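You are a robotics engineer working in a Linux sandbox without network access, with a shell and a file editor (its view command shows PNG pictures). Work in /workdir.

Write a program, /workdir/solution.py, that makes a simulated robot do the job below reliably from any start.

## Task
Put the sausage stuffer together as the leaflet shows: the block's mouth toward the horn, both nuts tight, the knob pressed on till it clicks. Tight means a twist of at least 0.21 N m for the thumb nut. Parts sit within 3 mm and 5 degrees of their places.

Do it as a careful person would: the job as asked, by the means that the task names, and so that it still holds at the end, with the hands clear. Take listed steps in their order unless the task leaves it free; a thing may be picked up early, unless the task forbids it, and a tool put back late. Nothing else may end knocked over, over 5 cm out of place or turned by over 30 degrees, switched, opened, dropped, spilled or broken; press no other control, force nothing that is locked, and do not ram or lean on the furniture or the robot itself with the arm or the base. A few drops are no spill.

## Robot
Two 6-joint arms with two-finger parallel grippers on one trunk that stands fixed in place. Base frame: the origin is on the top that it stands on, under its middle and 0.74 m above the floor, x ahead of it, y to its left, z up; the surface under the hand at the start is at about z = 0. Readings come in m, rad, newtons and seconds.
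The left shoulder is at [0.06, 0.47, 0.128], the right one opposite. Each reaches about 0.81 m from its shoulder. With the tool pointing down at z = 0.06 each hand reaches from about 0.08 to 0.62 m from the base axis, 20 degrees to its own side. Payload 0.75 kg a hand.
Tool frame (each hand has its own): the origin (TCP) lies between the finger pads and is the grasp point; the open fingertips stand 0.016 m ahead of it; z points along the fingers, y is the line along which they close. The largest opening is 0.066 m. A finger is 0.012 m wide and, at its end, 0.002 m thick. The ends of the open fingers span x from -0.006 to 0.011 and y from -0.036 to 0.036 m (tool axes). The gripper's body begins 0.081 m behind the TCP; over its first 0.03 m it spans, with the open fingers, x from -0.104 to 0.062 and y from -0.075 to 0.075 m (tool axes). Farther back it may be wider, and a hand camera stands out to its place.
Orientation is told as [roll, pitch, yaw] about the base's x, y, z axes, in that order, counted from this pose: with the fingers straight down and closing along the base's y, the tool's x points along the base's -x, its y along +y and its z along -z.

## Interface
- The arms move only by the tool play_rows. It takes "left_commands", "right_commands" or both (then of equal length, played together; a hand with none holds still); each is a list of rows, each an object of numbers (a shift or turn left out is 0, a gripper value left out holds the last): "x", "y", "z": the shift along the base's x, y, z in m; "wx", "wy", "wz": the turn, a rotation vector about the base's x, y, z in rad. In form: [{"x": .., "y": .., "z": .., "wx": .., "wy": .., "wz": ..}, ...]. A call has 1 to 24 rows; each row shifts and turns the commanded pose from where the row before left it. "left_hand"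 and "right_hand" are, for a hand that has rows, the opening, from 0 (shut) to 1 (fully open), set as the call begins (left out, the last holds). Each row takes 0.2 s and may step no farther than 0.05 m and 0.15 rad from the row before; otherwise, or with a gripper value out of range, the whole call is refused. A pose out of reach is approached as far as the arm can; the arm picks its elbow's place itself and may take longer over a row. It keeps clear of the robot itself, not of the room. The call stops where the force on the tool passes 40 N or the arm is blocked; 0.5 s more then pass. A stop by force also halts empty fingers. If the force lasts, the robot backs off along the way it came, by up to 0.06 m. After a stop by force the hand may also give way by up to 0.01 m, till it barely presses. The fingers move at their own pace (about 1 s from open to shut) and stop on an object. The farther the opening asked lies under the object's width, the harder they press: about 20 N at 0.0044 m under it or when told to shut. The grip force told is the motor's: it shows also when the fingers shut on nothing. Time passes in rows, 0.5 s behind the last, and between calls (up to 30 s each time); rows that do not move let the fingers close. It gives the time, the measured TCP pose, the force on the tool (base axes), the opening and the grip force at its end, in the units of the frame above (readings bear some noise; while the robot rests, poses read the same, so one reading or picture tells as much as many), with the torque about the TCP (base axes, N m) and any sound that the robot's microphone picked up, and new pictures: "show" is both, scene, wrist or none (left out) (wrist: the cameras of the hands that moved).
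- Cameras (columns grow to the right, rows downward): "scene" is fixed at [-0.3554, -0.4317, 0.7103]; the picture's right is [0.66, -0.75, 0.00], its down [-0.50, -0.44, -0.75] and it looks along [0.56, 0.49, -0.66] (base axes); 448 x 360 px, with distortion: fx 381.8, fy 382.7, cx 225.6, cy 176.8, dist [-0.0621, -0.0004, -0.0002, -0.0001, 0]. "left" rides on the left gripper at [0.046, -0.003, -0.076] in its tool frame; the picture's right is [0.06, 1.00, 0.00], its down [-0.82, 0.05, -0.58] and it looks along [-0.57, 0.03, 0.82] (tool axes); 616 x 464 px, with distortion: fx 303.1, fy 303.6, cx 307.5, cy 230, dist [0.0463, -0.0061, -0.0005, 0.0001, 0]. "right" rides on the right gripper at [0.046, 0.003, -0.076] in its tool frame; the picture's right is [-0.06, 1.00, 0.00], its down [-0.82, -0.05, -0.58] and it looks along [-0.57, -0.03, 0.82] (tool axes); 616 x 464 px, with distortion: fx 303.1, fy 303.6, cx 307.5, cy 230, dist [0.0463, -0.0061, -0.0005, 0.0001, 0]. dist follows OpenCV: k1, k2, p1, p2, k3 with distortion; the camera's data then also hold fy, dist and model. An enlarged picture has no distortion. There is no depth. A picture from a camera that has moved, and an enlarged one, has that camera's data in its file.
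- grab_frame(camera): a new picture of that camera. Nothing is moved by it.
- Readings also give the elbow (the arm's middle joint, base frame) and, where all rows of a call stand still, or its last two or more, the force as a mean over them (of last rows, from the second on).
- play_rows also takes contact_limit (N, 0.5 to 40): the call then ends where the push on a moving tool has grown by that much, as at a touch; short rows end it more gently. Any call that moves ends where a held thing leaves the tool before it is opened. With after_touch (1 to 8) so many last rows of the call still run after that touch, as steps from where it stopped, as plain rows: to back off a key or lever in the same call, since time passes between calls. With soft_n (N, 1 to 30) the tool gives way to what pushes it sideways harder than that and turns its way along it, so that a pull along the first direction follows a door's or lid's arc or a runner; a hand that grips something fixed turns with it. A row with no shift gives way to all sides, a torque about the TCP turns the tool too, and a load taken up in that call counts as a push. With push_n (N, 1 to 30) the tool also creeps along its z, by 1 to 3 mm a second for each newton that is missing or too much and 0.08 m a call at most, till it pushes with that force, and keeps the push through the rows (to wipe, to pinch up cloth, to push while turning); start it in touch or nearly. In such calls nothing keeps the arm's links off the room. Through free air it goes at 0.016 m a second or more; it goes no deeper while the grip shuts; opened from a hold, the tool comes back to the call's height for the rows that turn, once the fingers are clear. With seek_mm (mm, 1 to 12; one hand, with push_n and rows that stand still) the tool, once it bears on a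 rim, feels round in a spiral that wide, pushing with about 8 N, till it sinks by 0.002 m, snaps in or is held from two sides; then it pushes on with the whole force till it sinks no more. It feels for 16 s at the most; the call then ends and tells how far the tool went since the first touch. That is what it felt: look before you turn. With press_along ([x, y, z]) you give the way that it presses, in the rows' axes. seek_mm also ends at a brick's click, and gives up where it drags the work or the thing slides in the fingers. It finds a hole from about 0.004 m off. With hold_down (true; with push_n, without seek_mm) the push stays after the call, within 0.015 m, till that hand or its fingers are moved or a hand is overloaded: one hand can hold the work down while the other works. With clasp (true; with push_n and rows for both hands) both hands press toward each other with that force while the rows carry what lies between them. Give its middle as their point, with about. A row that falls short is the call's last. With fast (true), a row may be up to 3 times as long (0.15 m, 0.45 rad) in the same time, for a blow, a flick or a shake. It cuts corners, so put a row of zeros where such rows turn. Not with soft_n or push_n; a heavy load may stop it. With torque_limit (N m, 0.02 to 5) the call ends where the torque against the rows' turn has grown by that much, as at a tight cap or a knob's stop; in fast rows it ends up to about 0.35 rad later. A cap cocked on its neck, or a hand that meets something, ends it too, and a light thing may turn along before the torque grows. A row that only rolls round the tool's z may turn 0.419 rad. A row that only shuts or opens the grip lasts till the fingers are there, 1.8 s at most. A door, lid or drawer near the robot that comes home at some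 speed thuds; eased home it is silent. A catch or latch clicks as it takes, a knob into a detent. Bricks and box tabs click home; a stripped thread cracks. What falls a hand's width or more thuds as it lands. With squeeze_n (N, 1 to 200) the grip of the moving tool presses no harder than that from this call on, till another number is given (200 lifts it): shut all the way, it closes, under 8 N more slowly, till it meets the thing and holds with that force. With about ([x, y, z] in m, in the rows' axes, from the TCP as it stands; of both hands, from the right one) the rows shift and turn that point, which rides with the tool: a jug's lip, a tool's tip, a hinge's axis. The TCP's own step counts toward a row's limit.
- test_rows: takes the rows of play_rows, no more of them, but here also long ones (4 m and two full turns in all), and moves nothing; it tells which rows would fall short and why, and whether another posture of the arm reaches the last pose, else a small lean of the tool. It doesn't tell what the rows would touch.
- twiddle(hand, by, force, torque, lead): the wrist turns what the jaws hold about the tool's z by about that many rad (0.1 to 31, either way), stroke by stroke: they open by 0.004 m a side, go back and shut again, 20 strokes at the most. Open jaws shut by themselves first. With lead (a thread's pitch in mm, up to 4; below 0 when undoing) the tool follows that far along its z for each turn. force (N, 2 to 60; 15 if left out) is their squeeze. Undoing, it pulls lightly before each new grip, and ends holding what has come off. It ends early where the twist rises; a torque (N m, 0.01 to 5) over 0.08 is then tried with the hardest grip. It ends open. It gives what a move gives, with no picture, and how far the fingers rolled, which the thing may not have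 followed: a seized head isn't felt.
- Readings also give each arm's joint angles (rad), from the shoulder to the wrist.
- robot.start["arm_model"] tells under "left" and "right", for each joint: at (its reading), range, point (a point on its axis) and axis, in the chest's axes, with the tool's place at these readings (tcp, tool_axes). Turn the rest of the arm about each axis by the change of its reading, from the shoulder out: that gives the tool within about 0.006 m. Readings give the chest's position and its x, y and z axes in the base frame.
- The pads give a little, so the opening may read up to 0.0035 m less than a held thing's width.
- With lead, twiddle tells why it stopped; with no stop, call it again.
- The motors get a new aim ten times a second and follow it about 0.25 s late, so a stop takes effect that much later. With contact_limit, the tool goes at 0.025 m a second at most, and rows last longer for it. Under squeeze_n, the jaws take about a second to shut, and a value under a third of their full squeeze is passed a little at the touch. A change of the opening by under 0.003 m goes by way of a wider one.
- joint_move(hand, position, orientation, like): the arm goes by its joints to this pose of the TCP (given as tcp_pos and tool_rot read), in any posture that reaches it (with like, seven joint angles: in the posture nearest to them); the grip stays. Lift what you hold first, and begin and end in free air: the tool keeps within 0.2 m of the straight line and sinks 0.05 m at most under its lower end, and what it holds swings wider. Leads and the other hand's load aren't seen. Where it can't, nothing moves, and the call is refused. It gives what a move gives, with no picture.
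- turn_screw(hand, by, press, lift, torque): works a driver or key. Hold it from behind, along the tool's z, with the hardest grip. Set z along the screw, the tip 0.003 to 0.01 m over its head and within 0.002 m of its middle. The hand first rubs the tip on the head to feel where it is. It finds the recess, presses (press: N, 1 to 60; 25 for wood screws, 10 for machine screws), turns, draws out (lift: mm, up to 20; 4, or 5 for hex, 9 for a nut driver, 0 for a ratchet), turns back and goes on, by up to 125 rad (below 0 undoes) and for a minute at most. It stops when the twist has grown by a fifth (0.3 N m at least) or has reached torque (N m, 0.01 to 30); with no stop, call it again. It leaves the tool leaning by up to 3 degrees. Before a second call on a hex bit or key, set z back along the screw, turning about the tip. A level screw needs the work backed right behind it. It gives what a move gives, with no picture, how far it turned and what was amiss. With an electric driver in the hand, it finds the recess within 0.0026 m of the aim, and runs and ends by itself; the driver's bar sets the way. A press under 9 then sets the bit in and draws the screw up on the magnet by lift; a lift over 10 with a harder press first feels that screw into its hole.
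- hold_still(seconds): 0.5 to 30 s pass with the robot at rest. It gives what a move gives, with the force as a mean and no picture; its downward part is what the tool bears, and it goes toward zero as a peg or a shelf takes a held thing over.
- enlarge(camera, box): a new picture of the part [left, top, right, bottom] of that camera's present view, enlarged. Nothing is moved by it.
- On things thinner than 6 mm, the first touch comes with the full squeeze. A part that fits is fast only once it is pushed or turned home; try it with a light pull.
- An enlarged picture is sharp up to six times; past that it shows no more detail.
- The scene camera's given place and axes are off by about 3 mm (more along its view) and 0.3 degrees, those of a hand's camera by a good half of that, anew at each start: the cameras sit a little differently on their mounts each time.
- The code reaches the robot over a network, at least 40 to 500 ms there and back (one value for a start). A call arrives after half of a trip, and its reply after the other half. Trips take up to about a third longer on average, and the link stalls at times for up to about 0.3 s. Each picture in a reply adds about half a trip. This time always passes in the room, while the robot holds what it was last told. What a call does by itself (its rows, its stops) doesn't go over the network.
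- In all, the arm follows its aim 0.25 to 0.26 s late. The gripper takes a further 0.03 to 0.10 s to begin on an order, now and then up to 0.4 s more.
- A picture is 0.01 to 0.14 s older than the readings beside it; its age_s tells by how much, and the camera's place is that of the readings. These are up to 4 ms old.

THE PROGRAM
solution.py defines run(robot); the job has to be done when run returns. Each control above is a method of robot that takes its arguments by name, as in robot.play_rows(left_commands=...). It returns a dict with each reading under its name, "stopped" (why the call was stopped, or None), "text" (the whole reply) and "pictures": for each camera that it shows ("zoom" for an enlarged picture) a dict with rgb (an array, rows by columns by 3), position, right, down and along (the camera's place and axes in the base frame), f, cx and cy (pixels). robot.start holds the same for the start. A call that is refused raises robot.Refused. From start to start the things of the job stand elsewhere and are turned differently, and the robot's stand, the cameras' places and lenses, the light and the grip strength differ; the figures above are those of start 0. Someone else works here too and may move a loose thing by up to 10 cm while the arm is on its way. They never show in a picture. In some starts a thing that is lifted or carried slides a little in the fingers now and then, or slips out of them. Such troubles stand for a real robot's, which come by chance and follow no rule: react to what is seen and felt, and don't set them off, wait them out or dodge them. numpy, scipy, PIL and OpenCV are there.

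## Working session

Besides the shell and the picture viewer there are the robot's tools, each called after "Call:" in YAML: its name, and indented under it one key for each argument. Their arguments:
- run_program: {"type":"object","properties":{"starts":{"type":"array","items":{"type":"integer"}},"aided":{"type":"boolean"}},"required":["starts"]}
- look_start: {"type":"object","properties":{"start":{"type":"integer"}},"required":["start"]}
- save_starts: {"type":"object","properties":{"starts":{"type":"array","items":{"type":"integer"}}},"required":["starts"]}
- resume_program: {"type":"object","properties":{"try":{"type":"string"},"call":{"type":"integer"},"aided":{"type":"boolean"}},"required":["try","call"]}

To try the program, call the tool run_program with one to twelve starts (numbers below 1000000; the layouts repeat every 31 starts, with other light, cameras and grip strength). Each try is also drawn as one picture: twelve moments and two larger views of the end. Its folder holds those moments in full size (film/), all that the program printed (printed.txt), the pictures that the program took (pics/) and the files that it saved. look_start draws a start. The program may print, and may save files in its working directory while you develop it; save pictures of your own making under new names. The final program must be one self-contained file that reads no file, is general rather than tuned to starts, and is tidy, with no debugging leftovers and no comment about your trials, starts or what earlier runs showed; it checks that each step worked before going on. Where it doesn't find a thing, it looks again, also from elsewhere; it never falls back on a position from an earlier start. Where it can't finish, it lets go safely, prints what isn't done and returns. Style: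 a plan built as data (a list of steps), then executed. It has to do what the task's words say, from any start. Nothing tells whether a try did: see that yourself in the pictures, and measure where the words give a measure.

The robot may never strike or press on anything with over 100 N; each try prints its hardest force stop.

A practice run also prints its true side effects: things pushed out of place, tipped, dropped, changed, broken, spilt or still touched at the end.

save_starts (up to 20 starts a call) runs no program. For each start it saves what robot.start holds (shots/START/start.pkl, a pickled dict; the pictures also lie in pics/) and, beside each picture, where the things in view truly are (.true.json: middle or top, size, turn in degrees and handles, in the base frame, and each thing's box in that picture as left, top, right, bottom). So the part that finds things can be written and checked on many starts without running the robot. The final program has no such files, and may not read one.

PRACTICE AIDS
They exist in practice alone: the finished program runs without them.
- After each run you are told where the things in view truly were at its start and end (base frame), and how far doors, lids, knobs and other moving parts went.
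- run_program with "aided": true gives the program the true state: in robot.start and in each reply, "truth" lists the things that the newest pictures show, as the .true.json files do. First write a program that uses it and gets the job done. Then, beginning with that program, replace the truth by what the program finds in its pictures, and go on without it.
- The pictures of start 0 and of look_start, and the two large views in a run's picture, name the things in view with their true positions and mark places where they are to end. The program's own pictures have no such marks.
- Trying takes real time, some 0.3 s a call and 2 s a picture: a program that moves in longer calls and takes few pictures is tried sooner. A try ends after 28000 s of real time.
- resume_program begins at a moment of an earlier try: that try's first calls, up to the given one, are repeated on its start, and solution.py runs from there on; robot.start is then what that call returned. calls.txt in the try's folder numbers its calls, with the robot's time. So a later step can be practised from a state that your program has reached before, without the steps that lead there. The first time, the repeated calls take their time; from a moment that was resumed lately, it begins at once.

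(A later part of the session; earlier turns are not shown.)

Call:
run_program:
  starts: [0]
  aided: true

```text
start 0: the program ran to its end; ended at 177 s after 129 calls; force stops 0; side effects: none; picture: runs/009_start0/film.png
truly, at the start (base frame, m): stuffer base middle [0.195, 0.035, 0.1], turned -104.0 degrees; outlet block middle [0.075, 0.215, 0.031], turned 0.0 degrees; stuffing horn middle [0.071, -0.249, 0.027], turned 7.0 degrees; stuffer barrel middle [0.202, 0.325, 0.06], turned -90.0 degrees; plunger middle [0.202, 0.215, 0.098], turned -90.0 degrees; barrel lid middle [0.08, 0.325, 0.023], turned -90.0 degrees; spacer sleeve middle [0.238, -0.158, 0.04], turned -83.0 degrees; spacer sleeve middle [0.246, -0.223, 0.04], turned -83.0 degrees; cross bar middle [0.127, -0.248, 0.024], turned -83.0 degrees; guide bush middle [0.255, -0.292, 0.021], turned -83.0 degrees; thumb nut middle [0.178, -0.166, 0.019], turned 97.0 degrees; thumb nut middle [0.187, -0.23, 0.019], turned 97.0 degrees; palm knob middle [0.192, -0.3, 0.031], turned 97.0 degrees; sausage stuffer leaflet middle [0.414, 0.072, 0.133], turned -91.0 degrees; fittings board middle [0.163, -0.243, 0.014], turned -83.0 degrees; barrel board middle [0.14, 0.27, 0.005], turned -90.0 degrees
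truly, at the end (base frame, m): stuffer base middle [0.195, 0.035, 0.1], turned -104.0 degrees; outlet block middle [0.213, 0.031, 0.037], turned -104.0 degrees; stuffing horn middle [0.149, 0.047, 0.035], turned -104.0 degrees; stuffer barrel middle [0.202, 0.325, 0.06], turned -90.0 degrees; plunger middle [0.202, 0.215, 0.098], turned -90.0 degrees; barrel lid middle [0.08, 0.325, 0.023], turned -90.0 degrees; spacer sleeve middle [0.237, -0.159, 0.04], turned -82.0 degrees; spacer sleeve middle [0.246, -0.223, 0.04], turned -82.0 degrees; cross bar middle [0.127, -0.249, 0.024], turned -83.0 degrees; guide bush middle [0.255, -0.293, 0.021], turned -82.0 degrees; thumb nut middle [0.178, -0.167, 0.019], turned 97.0 degrees; thumb nut middle [0.186, -0.231, 0.019], turned 97.0 degrees; palm knob middle [0.192, -0.301, 0.031], turned 97.0 degrees; barrel board middle [0.14, 0.27, 0.005], turned -90.0 degrees; sausage stuffer leaflet middle [0.414, 0.072, 0.133], turned -91.0 degrees; fittings board middle [0.163, -0.244, 0.014], turned -82.0 degrees
```

```bash
cd /workdir; cut -c1-250 runs/009*/printed.txt
```

```text
    route left 44 gap -1.7 to [159.5 134.1 273.2] cpu 0.5
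      follow 2 err [-2.7 0.3 3.2 2.4 0.8 0.2] w 66.0
    look 3 l base 85/246[0.3 -0.9 -0.0 0.0 0.0 0.1]
    route left 22 gap 22.0 to [198.5 93.6 266.2] cpu 0.1
      follow 4 err [0.9 1.6 1.0 1.1 -0.7 0.0] w 66.0
    look 5 l base 85/289[0.4 -1.6 -0.0 -0.0 0.0 -0.0]
    route left 21 gap 22.0 to [198.9 148.8 271.6] cpu 0.0
      follow 6 err [0.7 1.3 0.8 1.8 0.0 0.7] w 66.0
    look 7 l base 84/292
    route left 13 gap 22.0 to [191.5 202.9 258.0] cpu 0.0
      follow 8 err [-0.3 -0.1 2.1 -0.1 -0.0 0.1] w 66.0
    look 9 l base 91/99
    look 10 l 
    look 11 l 
    look 12 l base 70/68
    look 13 l lid 79/302[-0.4 0.6 -0.0 -0.1 -0.1 0.0]
    route right 40 gap 22.0 to [164.4 -64.2 274.2] cpu 0.0
      follow 14 err [-0.1 1.0 -4.5 -1.9 0.8 -0.3] w 66.0
    look 15 r base 84/280
    route right 23 gap 22.0 to [202.7 -23.9 266.9] cpu 0.0
      follow 16 err [-0.5 -3.3 3.9 -1.0 -0.9 -0.0] w 66.0
    look 17 r base 84/275[-1.1 -0.4 -0.0 -0.0 -0.0 -0.3]
    route right 22 gap 22.0 to [201.1 -82.6 271.7] cpu 0.0
      follow 18 err [0.3 0.2 -1.4 -1.9 -0.1 -0.7] w 66.0
    look 19 r base 85/289
    route right 16 gap 22.0 to [188.0 -167.1 258.8] cpu 0.0
      follow 20 err [-1.0 0.1 3.9 0.2 -0.0 0.2] w 66.0
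    look 21 r base 75/106[-0.8 -0.2 0.0 -0.0 0.0 -0.2]
    identify failed horn [0.2 -399.8 27.0]
    identify failed horn [-6.8 -399.4 27.0]
    identify failed horn [86.5 -287.5 27.0]
    identify failed horn [69.2 -199.7 27.0]
    identify failed horn [-86.3 -403.6 27.0]
    identify failed horn [292.6 -502.9 27.0]
    look 28 r 
    look 29 r 
    look 30 r 
    look 31 r bush 93/146[0.3 -1.0 0.2 -0.0 -0.0 0.0]
    look 32 r nut 1 80/103[-0.1 0.7 -0.0 -0.0 -0.0 0.0]
    look 33 r 
    look 34 r knob 82/140[0.1 -1.5 -0.2 0.0 -0.0 0.0]
    route right 14 gap 22.0 to [163.1 -244.7 266.8] cpu 0.0
      follow 35 err [-0.2 -1.3 2.4 -0.2 -0.5 -0.3] w 66.0
    look 36 r 
    identify failed horn [85.8 -289.9 27.0]
    identify failed horn [76.4 -201.5 27.0]
    identify failed horn [394.2 -128.3 27.0]
    identify failed horn [319.5 -132.3 27.0]
    identify failed horn [388.4 -103.0 27.0]
    identify failed horn [349.5 -476.9 27.0]
    route right 48 gap 20.4 to [93.0 -290.1 254.1] cpu 0.0
      follow 44 err [-1.1 -1.0 3.7 -1.2 -0.2 0.1] w 66.0
    look 45 r base 77/212
    identify failed horn [67.3 -310.2 27.0]
    identify failed horn [67.3 -310.2 27.0]
    identify failed horn [82.6 -301.5 27.0]
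    identify failed horn [82.6 -301.5 27.0]
    look 50 r horn 87/217[-0.0 -0.8 0.0 0.0 0.0 0.0]
    look 51 s base 88/370
CHECKPOINT 0 call 51 t 75.2 cpu 37
STEP 0 fit block
    route right 34 gap 22.0 to [269.0 -122.4 270.3] cpu 0.0
      follow 52 err [-0.8 -1.2 -8.4 -1.3 0.8 0.1] w 66.0
    route left 39 gap 10.8 to [76.8 180.4 62.1] cpu 0.1
      follow 53 err [-0.9 1.9 0.1 0.4 1.1 0.6] w 62.9
    look 54 l block 94/178[-2.5 -0.9 -0.3 -0.0 -0.0 -0.2] plunger 49/61 lid 11/30
      follow 55 err [1.1 1.4 -2.3 0.8 0.5 0.2] w 62.9
    look 56 l plunger 46/16 lid 11/28
      nudge 57 z 35.0 err [-0.4 -0.8 1.5] F [-0.4 -6.2 -5.7] w 62.9
      nudge 58 z 34.6 err [0.8 0.1 1.2] F [-0.5 -4.4 1.1] w 62.9
      grip 59 0 45.199999999999996 20.3
      follow 60 err [0.2 0.1 -0.5 -0.1 -0.1 0.2] w 45.2
    grasp tilt 45 [-0.0 -9.2 23.9] slide 0
    seek block 0.83 [0.7 -0.8 0.3 -1.0 1.0 -0.2]
    look 61 l block 88/169[0.2 0.3 0.0 0.7 -0.1 0.3] lid 19/53
    route left 38 gap 5.3 to [207.4 36.3 78.8] cpu 0.8
      follow 62 err [-3.1 -0.1 -1.3 1.5 1.7 0.0] w 45.2
    seek block 0.81 [1.5 0.1 -0.4 -0.3 -1.4 -0.7]
    look 65 lrs base 95/255,84/444,91/336 block 92/168,93/156,97/61[-0.5 -0.4 0.1 -0.2 0.9 0.6]
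      nudge 66 z 69.7 err [-0.9 0.7 -0.5] F [-0.9 -1.6 2.8] w 45.2
      nudge 67 z 70.1 err [0.4 -1.0 -0.1] F [0.5 9.2 0.1] w 45.2
      nudge 68 z 70.5 err [-0.4 -1.2 0.3] F [0.1 -2.8 -1.0] w 45.2
      nudge 69 z 70.1 err [0.2 -0.7 -0.1] F [0.2 -6.5 -1.9] w 45.2
      push  70 z 63.7 err [0.4 1.9 1.6] F [0.3 -2.2 4.6] w 45.2
      push  71 z 63.2 err [-0.0 0.6 1.0] F [0.6 9.8 1.3] w 45.2
    lowered, left 1.1
      push  72 z 55.2 err [-0.0 1.3 1.0] F [-0.2 -1.2 4.0] w 45.2
      push  73 z 53.4 err [1.3 1.1 1.2] F [-0.2 7.0 2.6] w 45.2
      push  74 z 53.3 err [0.2 0.6 1.1] F [1.1 8.8 1.3] w 45.2
    lowered, left 1.1
      nudge 75 z 51.2 err [0.3 1.0 0.1] F [0.0 7.6 1.6] w 45.2
      nudge 76 z 51.2 err [0.3 0.9 0.1] F [0.0 7.4 1.0] w 45.2
      nudge 77 z 50.6 err [-0.4 -0.8 -0.6] F [-1.1 -0.6 0.6] w 45.2
      nudge 78 z 50.6 err [-0.4 -0.8 -0.6] F [-0.4 -2.8 -2.0] w 45.2
      nudge 79 z 51.5 err [0.8 1.6 0.3] F [0.8 4.2 -1.4] w 45.2
      push  80 z 46.8 err [0.1 0.7 3.7] F [0.2 -2.6 5.7] w 45.2
      push  81 z 45.6 err [0.0 -0.4 2.5] F [0.4 8.2 1.8] w 45.2
      push  82 z 44.8 err [-0.4 -0.5 1.7] F [-1.2 7.2 2.1] w 45.2
      push  83 z 44.5 err [-0.4 -0.4 1.4] F [-0.7 3.8 2.9] w 45.2
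    lowered, left 1.4
      push  84 z 41.4 err [0.2 -0.4 3.2] F [-0.7 -2.6 4.5] w 45.2
      push  85 z 41.1 err [0.3 -0.5 3.0] F [0.0 8.1 2.8] w 45.2
    lowered, left 0.0
      grip 87 58 58.2 0.2
      follow 88 err [1.1 -1.0 -0.7 0.2 -0.1 0.0] w 58.2
    seek block 0.89 [-0.7 1.8 0.1 1.2 0.0 0.3]
    look 91 lrs base 85/394,83/470,93/398 block 99/175,78/173,64/73
  placed block [-0.6 -0.2 15.7]
CHECKPOINT 1 call 91 t 125.9 cpu 42
STEP 1 fit horn
    route left 53 gap 10.2 to [81.5 131.7 269.9] cpu 0.2
      follow 93 err [-0.7 -3.2 2.0 1.6 0.5 1.3] w 66.0
    route right 38 gap 22.0 to [72.8 -233.3 76.0] cpu 0.0
      follow 94 err [-2.0 -4.5 1.7 0.1 -0.5 0.0] w 35.9
    look 95 r base 82/30 nut 1 45/45
      follow 96 err [1.1 -0.3 0.6 -0.1 -0.3 0.1] w 35.9
    look 97 r base 69/6
      grip 98 0 16.400000000000002 19.8
      follow 99 err [1.2 1.0 0.4 -0.3 0.2 0.2] w 16.4
    grasp tilt 0 [0.0 -30.0 9.0] slide 0
    seek horn 0.79 [1.6 -0.2 0.8 3.8 0.5 -0.3]
    look 100 r nut 1 32/20 horn 79/94
    route right 46 gap 11.7 to [162.1 47.0 85.1] cpu 0.8
      follow 101 err [-0.8 3.0 -6.9 -1.7 -0.5 -0.0] w 16.4
    seek horn 0.76 [-0.2 -0.3 -0.2 0.7 2.8 -0.4]
    look 104 rls base 91/79,89/124,92/292 block 99/33,57/54,73/99 horn 94/95,85/19,75/104
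      nudge 105 z 66.6 err [-1.6 -0.6 -8.8] F [4.6 20.9 -1.5] w 16.4
      nudge 106 z 70.6 err [-0.6 -1.1 -4.8] F [3.3 21.3 -2.3] w 16.4
      nudge 107 z 73.5 err [0.6 -0.5 -1.9] F [1.5 10.5 -3.9] w 16.4
      nudge 108 z 76.6 err [0.2 0.8 1.1] F [2.7 18.1 -0.9] w 16.4
      push  109 z 68.0 err [-0.3 -1.0 0.3] F [1.9 9.4 1.1] w 16.4
    lowered, left 0.5
      push  110 z 67.6 err [0.1 -1.2 3.1] F [0.6 2.0 -0.2] w 16.4
    lowered, left 3.1
      nudge 111 z 67.6 err [0.1 -1.2 4.1] F [-0.3 -0.4 0.2] w 16.4
      nudge 112 z 67.6 err [0.2 -0.9 4.1] F [-1.8 -9.9 0.1] w 16.4
      nudge 113 z 65.1 err [0.2 0.7 1.7] F [-2.1 -12.7 -1.0] w 16.4
      nudge 114 z 63.2 err [-0.1 0.2 -0.2] F [2.1 9.7 3.4] w 16.4
      push  115 z 57.6 err [0.0 -0.0 2.1] F [0.7 1.9 3.9] w 16.4
      push  116 z 56.3 err [0.1 -0.4 0.9] F [-2.4 -16.3 -1.5] w 16.4
    lowered, left 0.9
      push  117 z 49.2 err [0.5 -0.4 1.8] F [-0.1 1.7 3.0] w 16.4
      push  118 z 44.8 err [0.8 0.6 4.3] F [-0.7 -2.5 4.0] w 16.4
      push  119 z 44.0 err [0.8 0.7 3.5] F [-0.9 -9.0 2.2] w 16.4
    lowered, left 0.5
      grip 121 29 29.4 0.0
      follow 122 err [-0.7 -2.5 -6.6 -0.6 0.1 0.0] w 29.4
    seek horn 0.81 [-0.2 -0.4 -0.2 -0.0 -0.1 -0.1]
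    look 125 rls base 91/113,82/120,93/204 block 98/76,58/55,46/46 horn 79/131,79/6,79/97
  placed horn [-0.6 -23.4 34.3]
CHECKPOINT 2 call 125 t 166.3 cpu 47
STEP 2 fit barrel
    route right 65 gap 15.2 to [269.0 -122.7 270.5] cpu 0.2
      follow 127 err [1.4 2.9 8.6 -1.6 2.1 1.4] w 66.0
    route left 35 gap 22.0 to [172.3 306.8 149.4] cpu 0.0
      follow 128 err [1.1 -1.4 2.9 0.3 0.0 0.3] w 23.9
    look 129 l base 57/34 barrel 36/298 plunger 46/167 lid 45/37
FAILED 129 Trouble('the barrel is no longer where it was')
END t 177.2 cpu 48
                                                                                                                                                                                                                                                          
```

```bash
cd /workdir; ls; ls src dev runs; wc -l src/*.py; cat src/a_geometry.py src/b_shape.py src/c_parts.py
```

```text
dev
pics
runs
shots
solution.py
src
src_old0
start0
dev:
ba.pkl
ba.py
ba2.py
build.py
dry.py
e1.py
e2.py
e3.py
e4.py
e5.py
err.py
err2.py
explib.py
fing.py
fing2.py
fing3.py
harness.py
m0.py
mk.py
mont.py
parts_fit.py
reg_006_start6.pkl
reg_006_start9.pkl
servo.py
servo2.py
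servo3.py
servo4.py
servo5.py
t1.py
t2.py
t3.py
truth.py
viz.py

runs:
002_start0
003_start0
004_start10
004_start6
005_start0
006_start6
006_start9
007_start0
007_start9
008_start9
009_start0

src:
a_geometry.py
b_shape.py
c_parts.py
d_picture.py
e_chain.py
f_world.py
g_search.py
h_room.py
i_arm.py
j_cell.py
k_job.py
   85 src/a_geometry.py
  198 src/b_shape.py
  188 src/c_parts.py
   88 src/d_picture.py
   65 src/e_chain.py
  352 src/f_world.py
  116 src/g_search.py
  193 src/h_room.py
  107 src/i_arm.py
  132 src/j_cell.py
  182 src/k_job.py
 1706 total
import functools
import itertools
from typing import NamedTuple

import cv2
import numpy as np
from scipy.ndimage import gaussian_filter1d
from scipy.spatial import ConvexHull
from scipy.spatial.transform import Rotation

# ---------------------------------------------------------------------------------------------
# Poses (4 x 4 matrices or stacks of them; lengths are in mm throughout, angles in rad)
# ---------------------------------------------------------------------------------------------

DEG = np.pi / 180
X, Y, Z = np.eye(3)


def norm(v):
    return np.linalg.norm(v, axis=-1)


def unit(v):
    return v / (norm(v)[..., None] + 1e-12)


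def dot(a, b):
    return np.einsum('...i,...i->...', a, b)


def wrap(angle, period=2 * np.pi):
    return (angle + period / 2) % period - period / 2


def pose(position=(0, 0, 0), turn=(0, 0, 0)):
    stack = np.shape(turn)[:-1]
    T = np.zeros(np.broadcast_shapes(np.shape(position)[:-1], stack) + (4, 4))
    T[..., :3, :3] = Rotation.from_rotvec(np.reshape(turn, (-1, 3))).as_matrix().reshape(stack + (3, 3))
    T[..., :3, 3], T[..., 3, 3] = position, 1
    return T


def turned(axis, angle):
    return pose(turn=np.multiply.outer(angle, axis))


def lifted(T, height):
    return pose(np.multiply.outer(height, Z)) @ T


def swing(start, end):
    """The smallest turn that takes one direction to another."""
    axis = np.cross(start, end)
    return unit(axis) * np.arctan2(norm(axis), dot(start, end))[..., None]


def inverse(T):
    return np.linalg.inv(T)


def apply(T, points):
    shift = T[:3, 3] if T.ndim == 2 else T[..., None, :3, 3]
    return np.asarray(points, float) @ np.swapaxes(T[..., :3, :3], -1, -2) + shift


def difference(A, B):
    """Shift and turn, in base axes, that take pose B to pose A."""
    return np.r_[A[:3, 3] - B[:3, 3], Rotation.from_matrix(A[:3, :3] @ B[:3, :3].T).as_rotvec()]


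def moved(T, step):
    """Pose T after a shift and a turn about its own origin, both in base axes."""
    out = pose(turn=step[..., 3:]) @ T
    out[..., :3, 3] = T[..., :3, 3] + step[..., :3]
    return out


def bearing(v):
    return np.arctan2(v[..., 1], v[..., 0])


def twists(T):
    """Base-frame twists (columns) of small shifts along and turns about the axes of T."""
    R = T[:3, :3]
    return np.block([[R, np.cross(T[:3, 3], R.T).T], [np.zeros((3, 3)), R]])
from a_geometry import *
# ---------------------------------------------------------------------------------------------
# Shapes: sampled edges for matching, convex bodies for hiding and clearance
# ---------------------------------------------------------------------------------------------

ANY, RED, DARK, WHITE, BRASS, BROWN, LIGHT = range(7)

# Mix of log r, g, b that is higher on a material than on what lies around it.
TONES = np.array([[0, 0, 0], [1, -1, 0], [-.9, 0, .2], [-.5, 0, 1], [0, 1, -1], [0, -.8, 0],
                  [.7, 0, 0]])


def spaced(start, end, spacing):
    return np.linspace(start, end, int(abs(end - start) / spacing) + 2)


def circle(radius, z, count=8):
    return [(radius * np.cos(a), radius * np.sin(a), z) for a in np.arange(count) * 2 * np.pi / count]


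class Cylinder:
    """Upright cylinder; with a bore it is a tube."""

    def __init__(self, at, radius, low, high, bore=0.):
        self.at, self.radius, self.low, self.high, self.bore = np.array(at), radius, low, high, bore

    def crossed(self, eye, rays, slack):
        """Which of the segments from eye to eye + ray pass deeper than slack through the body."""
        rise = np.where(np.abs(rays[:, 2]) < 1e-6, 1e-6, rays[:, 2])
        ends = np.array([(z - eye[2]) / rise for z in (self.low + slack, self.high - slack)])
        offset, flat = eye[:2] - self.at, rays[:, :2]
        length = dot(flat, flat) + 1e-9
        middle = -(flat @ offset) / length
        miss = offset @ offset - middle ** 2 * length
        outer = np.sqrt(np.maximum((self.radius - slack) ** 2 - miss, 0) / length)
        first = np.maximum(np.maximum(ends.min(0), middle - outer), 0)
        last = np.minimum(np.minimum(ends.max(0), middle + outer), 1)
        if not self.bore:
            return first < last
        inner = np.sqrt(np.maximum((self.bore + slack) ** 2 - miss, 0) / length)
        return (first < last) & ((first < middle - inner) | (last > middle + inner))

    def distance(self, points):
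        r = np.linalg.norm(points[:, :2] - self.at, axis=1)
        side = np.maximum(r - self.radius, self.bore - r) if self.bore else r - self.radius
        end = np.maximum(self.low - points[:, 2], points[:, 2] - self.high)
        return np.where((side > 0) & (end > 0), np.hypot(side, end), np.maximum(side, end))

    def surface(self, spacing):
        rings = [(self.radius, z) for z in spaced(self.low, self.high, spacing)]
        rings += [(r, z) for r in spaced(self.bore, self.radius, spacing)[:-1] for z in (self.low, self.high)]
        return np.vstack([circle(r, z, int(2 * np.pi * r / spacing) + 3) for r, z in rings]) + [*self.at, 0]


class Hull:
    """Convex hull of some corner points."""

    def __init__(self, corners):
        self.corners = np.array(corners, float)
        planes = np.unique(ConvexHull(self.corners).equations.round(5), axis=0)
        self.normals, self.offsets = planes[:, :3], planes[:, 3]

    def crossed(self, eye, rays, slack):
        slope = rays @ self.normals.T + 1e-9
        cut = -(self.normals @ eye + self.offsets + np.reshape(slack, (-1, 1))) / slope
        first = np.where(slope < 0, cut, 0).max(1)
        last = np.where(slope > 0, cut, 1).min(1)
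        return np.maximum(first, 0) < np.minimum(last, 1)

    def distance(self, points):
        return (self.normals @ points.T + self.offsets[:, None]).max(0)

    def surface(self, spacing):
        points, inner = [], []
        for face in self.corners[ConvexHull(self.corners).simplices]:
            count = int(norm(face - np.roll(face, 1, 0)).max() / spacing) + 1
            mix = np.array([(a, b, count - a - b) for a in range(count + 1) for b in range(count + 1 - a)])
            points.append(mix @ face / count)
            inner.append(np.count_nonzero(mix, axis=1))
        points = np.vstack(points)[np.argsort(np.concatenate(inner))]
        return points[np.unique(points // (.8 * spacing), axis=0, return_index=True)[1]]


def box(x, y, z):
    return Hull([(a, b, c) for a in x for b in y for c in z])


class Shape:
    """A rigid body. Each edge sample has a point, a tangent, the normals of its two faces, a
    rounding radius, its length, a tone, and whether it also shows when both faces are seen."""
    SPACING = 1.37

    def __init__(self, period=0.):
        """The shape looks the same after a turn by period about z; with 0 it is round."""
        self.samples = np.zeros((0, 16))
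        self.bodies = []
        self.period, self.spindle = period, None if period else Z

    def middle(self):
        return (self.samples[:, :3].min(0) + self.samples[:, :3].max(0)) / 2

    def edge(self, points, tangent, first, second, length, tone, rounding=0., crease=False):
        rows = np.zeros((len(points), 16))
        for i, column in enumerate((points, tangent, first, second)):
            rows[:, 3 * i:3 * i + 3] = column
        rows[:, 12], rows[:, 13], rows[:, 14], rows[:, 15] = rounding, length, tone, crease
        self.samples = np.vstack([self.samples, rows])

    def fractions(self, length):
        count = int(length / self.SPACING) + 1
        return (np.arange(count) + .5) / count, length / count

    def line(self, start, end, first, second, tone, **how):
        start, span = np.array(start, float), np.subtract(end, start)
        along, length = self.fractions(np.linalg.norm(span))
        self.edge(start + along[:, None] * span, unit(span), first, second, length, tone, **how)

    def ring(self, at, radius, z, first, second, tone, arc=(0, 2 * np.pi), **how):
        """A level circle or arc; the faces' normals are given as (outward, upward)."""
        outside = radius + how.get('rounding', 0)
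        along, length = self.fractions(outside * abs(arc[1] - arc[0]))
        angle = arc[0] + along * (arc[1] - arc[0])
        out = np.c_[np.cos(angle), np.sin(angle), 0 * angle]
        normals = [unit(n[0] * out + n[1] * Z) for n in (first, second)]
        self.edge(np.r_[at, z] + radius * out, np.cross(Z, out), *normals, length, tone, **how)

    def flanks(self, at, start, end, tone):
        """The two outlines of an upright cylinder or slim cone between two (radius, z)."""
        along, length = self.fractions(end[1] - start[1])
        radius, z = (np.array(start) + along[:, None] * np.subtract(end, start)).T
        for way in (Z, -Z):
            self.edge(np.r_[at, 0] + z[:, None] * Z, way, 0, 0, length, tone, rounding=radius)

    def drum(self, radius, low, high, tone, at=(0, 0), bore=0., foot=True, crease=False):
        self.flanks(at, (radius, low), (radius, high), tone)
        self.ring(at, radius, high, (0, 1), (1, 0), tone, crease=crease)
        if foot:
            self.ring(at, radius, low, (0, -1), (1, 0), tone)
        self.bodies.append(Cylinder(at, radius, low, high, bore))

    def pin(self, radius, low, high, bevel, at=(0, 0)):
        """A steel rod with a bevelled tip."""
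        self.flanks(at, (radius, low), (radius, high - bevel), ANY)
        self.ring(at, radius, high - bevel, (1, 1), (1, 0), ANY)
        self.ring(at, radius - bevel, high, (0, 1), (1, 1), ANY)
        self.bodies.append(Cylinder(at, radius, low, high - bevel))

    def hole(self, radius, z, tone=LIGHT, at=(0, 0)):
        self.ring(at, radius, z, (0, 1), (-1, 0), tone, crease=True)

    def brick(self, x, y, z, tone, rounding=0., crease=False, foot=True):
        """An axis-parallel box between the given bounds."""
        bounds = np.array([x, y, z], float) + [rounding, -rounding]
        for i, j, k in ((0, 1, 2), (1, 0, 2), (2, 0, 1)):
            for a, b in ((0, 0), (0, 1), (1, 0), (1, 1)):
                if foot or k != 2 or b:
                    ends = np.zeros((2, 3))
                    ends[:, i], ends[:, j], ends[:, k] = bounds[i], bounds[j, a], bounds[k, b]
                    self.line(*ends, (2 * a - 1) * np.eye(3)[j], (2 * b - 1) * np.eye(3)[k], tone,
                              rounding=rounding, crease=crease)
        self.bodies.append(box(x, y, z))

    def include(self, other, T):
        """Take over the edges of another shape, placed at T."""
        rows = other.samples.copy()
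        rows[:, :12] = (rows[:, :12].reshape(-1, 3) @ T[:3, :3].T).reshape(-1, 12)
        rows[:, :3] += T[:3, 3]
        self.samples = np.vstack([self.samples, rows])

    def outline(self, eye, chosen=None):
        """Index, point, outward direction and tone of the samples that face an eye point."""
        rows = self.samples if chosen is None else self.samples[chosen]
        core, tangent, first, second = (rows[:, i:i + 3] for i in (0, 3, 6, 9))
        rounding = rows[:, 12]
        sight = eye - core
        sight -= dot(sight, tangent)[:, None] * tangent
        facing = (dot(first, sight) > rounding).astype(int) + (dot(second, sight) > rounding)
        ratio = (rounding / (np.linalg.norm(sight, axis=1) + 1e-9))[:, None]
        smooth = ~first.any(1)
        side = np.cross(tangent, unit(sight))
        side[dot(side, first + second) < 0] *= -1
        outward = side * np.sqrt(np.maximum(1 - ratio ** 2, 0)) + unit(sight) * ratio
        shown = (smooth & (ratio[:, 0] < .8)) | (facing == 1) | ((facing == 2) & (rows[:, 15] > 0))
        index = np.flatnonzero(shown | (chosen is not None))
        tone = np.where((facing == 2) & (rows[:, 14] != LIGHT), ANY, rows[:, 14]).astype(int)
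        inward = (facing == 2) & (dot(outward, second - dot(second, first)[:, None] * first) < 0)
        outward[inward] *= -1
        return index, (core + rounding[:, None] * outward)[index], outward[index], tone[index]

    def hides(self, eye, points, slack):
        hidden = np.zeros(len(points), bool)
        for body in self.bodies:
            hidden |= body.crossed(eye, points - eye, slack)
        return hidden

    def distance(self, points):
        return np.min([body.distance(points) for body in self.bodies], axis=0)
from b_shape import *
# ---------------------------------------------------------------------------------------------
# The kit and the robot. The base's frame lies under its pocket, x along the posts, horn to -y
# ---------------------------------------------------------------------------------------------

POST = 64.
POST_TOP = 197.8
ROD_TOP = 175.
AXIS = (0, 0)


def base_shape():
    shape = Shape(2 * np.pi)
    fillet = 3.5
    corners = [(73, 43, 12, 0, 1), (-73, 43, 12, 1, 2), (-73, -28, 12, 2, 3), (-32, -46, -6, 1, 0),
               (-16, -82, 10, 2, 3), (16, -82, 10, 3, 4), (32, -46, -6, 2, 1), (73, -28, 12, 3, 4)]
    for z, up in ((16 - fillet, 1), (fillet + .6, -1)):
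        for (x, y, radius, begin, end), following in zip(corners, corners[1:] + corners[:1]):
            arc = np.array([begin, end]) * np.pi / 2
            shape.ring((x, y), abs(radius - fillet), z, (0, up), (np.sign(radius), 0), RED, arc,
                       rounding=fillet)
            out = np.sign(radius) * np.array([np.cos(arc[1]), np.sin(arc[1]), 0])
            shape.line([x, y, z] + (radius - fillet) * out,
                       [*following[:2], z] + (following[2] - fillet) * out, up * Z, out, RED,
                       rounding=fillet)
    shape.bodies += [box((-81, 81), (-36, 51), (0, 15)), box((-23, 23), (-89, 0), (0, 15))]
    for side in (-1, 1):
        at = (side * POST, 0)
        shape.flanks(at, (9, 35), (9, 109), ANY)
        shape.ring(at, 9, 109, (0, 1), (1, 0), ANY, crease=True)
        shape.bodies.append(Cylinder(at, 9, 16, 109))
        shape.pin(4, 109, POST_TOP, 1.3, at)
        for front, back, half in ((-37, -29, 18), (-86, -78, 16.5)):
            x = side * half
            shape.line((x, front, 16), (x, front, 43), -Y, side * X, ANY)
            shape.line((x, back, 16), (x, back, 43), Y, side * X, ANY)
            shape.line((x, front, 43), (x, back, 43), Z, side * X, ANY, crease=True)
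            shape.bodies.append(box((x, x - 7 * side), (front, back), (16, 43)))
    return shape


def block_shape():
    shape = Shape(2 * np.pi)
    shape.brick((-23, 23), (-23, 23), (0, 33.7), WHITE, rounding=2)
    shape.bodies = [box((-22.2, 22.2), (-22.2, 22.2), (1, 33)), Cylinder(AXIS, 12, 33, 41)]
    shape.hole(8.9, 41.8)
    mouth = Shape()
    mouth.ring(AXIS, 9.4, 0, (0, 1), (-.01, 1), LIGHT, crease=True)
    shape.include(mouth, pose((0, -23, 18), X * np.pi / 2))
    return shape


def horn_shape():
    """The frame lies in the middle of the flange's face; the tube points to -y."""
    upright = Shape()
    upright.drum(13.4, 0, 4.1, ANY, crease=True)
    profile = [(9.5, 4.1), (9.5, 20), (8, 45), (8, 85)]
    for start, end in zip(profile, profile[1:]):
        upright.flanks(AXIS, start, end, ANY)
    upright.ring(AXIS, 8, 85, (0, 1), (1, 0), ANY, crease=True)
    shape = Shape(2 * np.pi)
    shape.spindle = Y
    shape.include(upright, turned(X, np.pi / 2))
    for piece in ([(13.4, 0), (13.4, 4.1)], profile[:3], profile[2:]):
        shape.bodies.append(Hull([(radius * np.cos(angle), -y, radius * np.sin(angle))
                                  for radius, y in piece for angle in np.arange(12) * 30 * DEG]))
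    return shape


def barrel_shape():
    shape = Shape()
    shape.drum(38.15, .5, 99.4, ANY, bore=35.8, crease=True)
    shape.hole(36.1, 99.4, ANY)
    shape.hole(14.95, 3.5, ANY)
    shape.bodies.append(Cylinder(AXIS, 37, .5, 3.5, bore=15))
    return shape


def plunger_shape():
    shape = Shape()
    shape.drum(34.25, 0, 19.8, WHITE, foot=False)
    for z, way in ((7.4, .01), (12.3, -.01)):
        shape.ring(AXIS, 34.25, z, (1, 0), (1, way), ANY, crease=True)
    shape.pin(6, 19.8, ROD_TOP, 1.8)
    return shape


def lid_shape():
    shape = Shape()
    shape.drum(38.3, 5.8, 9.5, DARK, bore=6.5)
    shape.drum(15.6, 9.5, 25.4, ANY, bore=6.5, foot=False, crease=True)
    shape.hole(6.85, 25.4)
    return shape


def sleeve_shape():
    shape = Shape()
    shape.drum(8.85, .3, 60.5, DARK)
    shape.hole(4.55, 60.5)
    return shape


def bar_shape():
    shape = Shape(np.pi)
    shape.brick((-79.8, 79.8), (-16.8, 16.8), (.3, 11.9), RED)
    for x, radius in ((-POST, 4.9), (0, 10.65), (POST, 4.9)):
        shape.hole(radius, 11.9, ANY, (x, 0))
    return shape


def bush_shape():
    shape = Shape()
    shape.drum(14.9, 11, 21.9, ANY, crease=True)
    shape.drum(9.9, 0, 11, ANY, foot=False)
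    shape.hole(6.6, 21.9, ANY)
    return shape


def nut_shape():
    shape = Shape()
    shape.drum(15.7, 5, 17.7, DARK)
    shape.bodies.append(Cylinder(AXIS, 8, 0, 5))
    shape.hole(4.5, 17.7)
    return shape


def knob_shape():
    shape = Shape()
    shape.flanks(AXIS, (16, 1), (16, 17), BROWN)
    shape.flanks(AXIS, (21.85, 22.5), (21.85, 32), BROWN)
    shape.ring(AXIS, 16, .5, (0, -1), (1, 0), BROWN)
    shape.ring(AXIS, 21.85, 22.5, (.7, -1), (1, 0), BROWN)
    shape.ring(AXIS, 17.85, 32, (.5, 1), (1, 0), BROWN, rounding=4)
    shape.bodies += [Cylinder(AXIS, 16, .5, 38), Cylinder(AXIS, 21.6, 22.5, 32)]
    return shape


def leaflet_shape():
    sheet, slope = Shape(), turned(X, -30 * DEG)
    sheet.brick((-210, 210), (0, 2), (0, 305), WHITE)
    shape = Shape(2 * np.pi)
    shape.include(sheet, slope)
    shape.bodies.append(Hull(apply(slope, sheet.bodies[0].corners)))
    return shape


def trunk_shape():
    shape = Shape()
    shape.bodies = [Cylinder(AXIS, 46, 0, 45), Cylinder(AXIS, 38, 45, 85),
                    Hull([(x + 24 * np.cos(angle), 24 * np.sin(angle), z)
                          for x, z in ((3, 60), (-170, 620)) for angle in np.arange(8) * 45 * DEG])]
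    shape.bodies += [Cylinder((60, y), radius, 0, top)
                     for y in (-470, 470) for radius, top in ((105, 12), (70, 150))]
    return shape


def finger_shape(side):
    """One finger in tool axes, with the inner face of its tip at y = 0."""
    shape, flip = Shape(), np.array([1, side, 1])
    shape.line(flip * (-2, .17, 14), flip * (-23.13, 5.95, -45), -side * Y, -X, DARK)
    shape.line(flip * (-1, -.13, 16), flip * (6, -.13, 16), -side * Y, Z, DARK)
    shape.line(flip * (8.73, 4.3, 14), flip * (16.36, 18.19, -22), unit(X + .25 * Z), side * Y, DARK)
    sections = (((-2, 8), (0, 3), 16), ((-14, 17), (3.7, 18), -22), ((-23, 24), (5.5, 24), -46),
                ((-23, 24), (5.5, 25), -70))
    shape.bodies = [Hull([flip * (x, y, z) for xs, ys, z in sections for x in xs for y in ys]),
                    Hull([flip * (21 + 9.5 * np.cos(angle), y, 9.5 * np.sin(angle) - 40)
                          for y in (5, 24) for angle in np.arange(8) * 45 * DEG])]
    return shape


def palm_shape():
    """Rail, motor, wrist, bracket and camera of a gripper, in tool axes."""
    shape = Shape()
    shape.bodies = [box((-17, 21), (-75, 75), (-98, -68)), box((-31, 35), (-30, 30), (-100, -90)),
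                    box((-28, 28), (-22, 22), (-150, -98)), box((-30, 30), (-30, 30), (-225, -150)),
                    box((-104, -58), (-24, 24), (-148, -100)), box((-60, -28), (-15, 15), (-142, -118)),
                    box((20, 62), (-10, 10), (-93, -72))]
    return shape


SHAPES = dict(base=base_shape(), block=block_shape(), horn=horn_shape(), barrel=barrel_shape(),
              plunger=plunger_shape(), lid=lid_shape(), sleeve=sleeve_shape(), bar=bar_shape(),
              bush=bush_shape(), nut=nut_shape(), knob=knob_shape(), leaflet=leaflet_shape())
TRUNK, PALM = trunk_shape(), palm_shape()
FINGERS = {side: finger_shape(side) for side in (-1, 1)}
LIMB, LIMB_RADIUS, TABLE = Shape(), 32, Shape()
LIMB.bodies.append(Cylinder(AXIS, LIMB_RADIUS, -10, 310))
TABLE.bodies.append(box((-1000, 1000), (-1000, 1000), (-1000, 0)))
```

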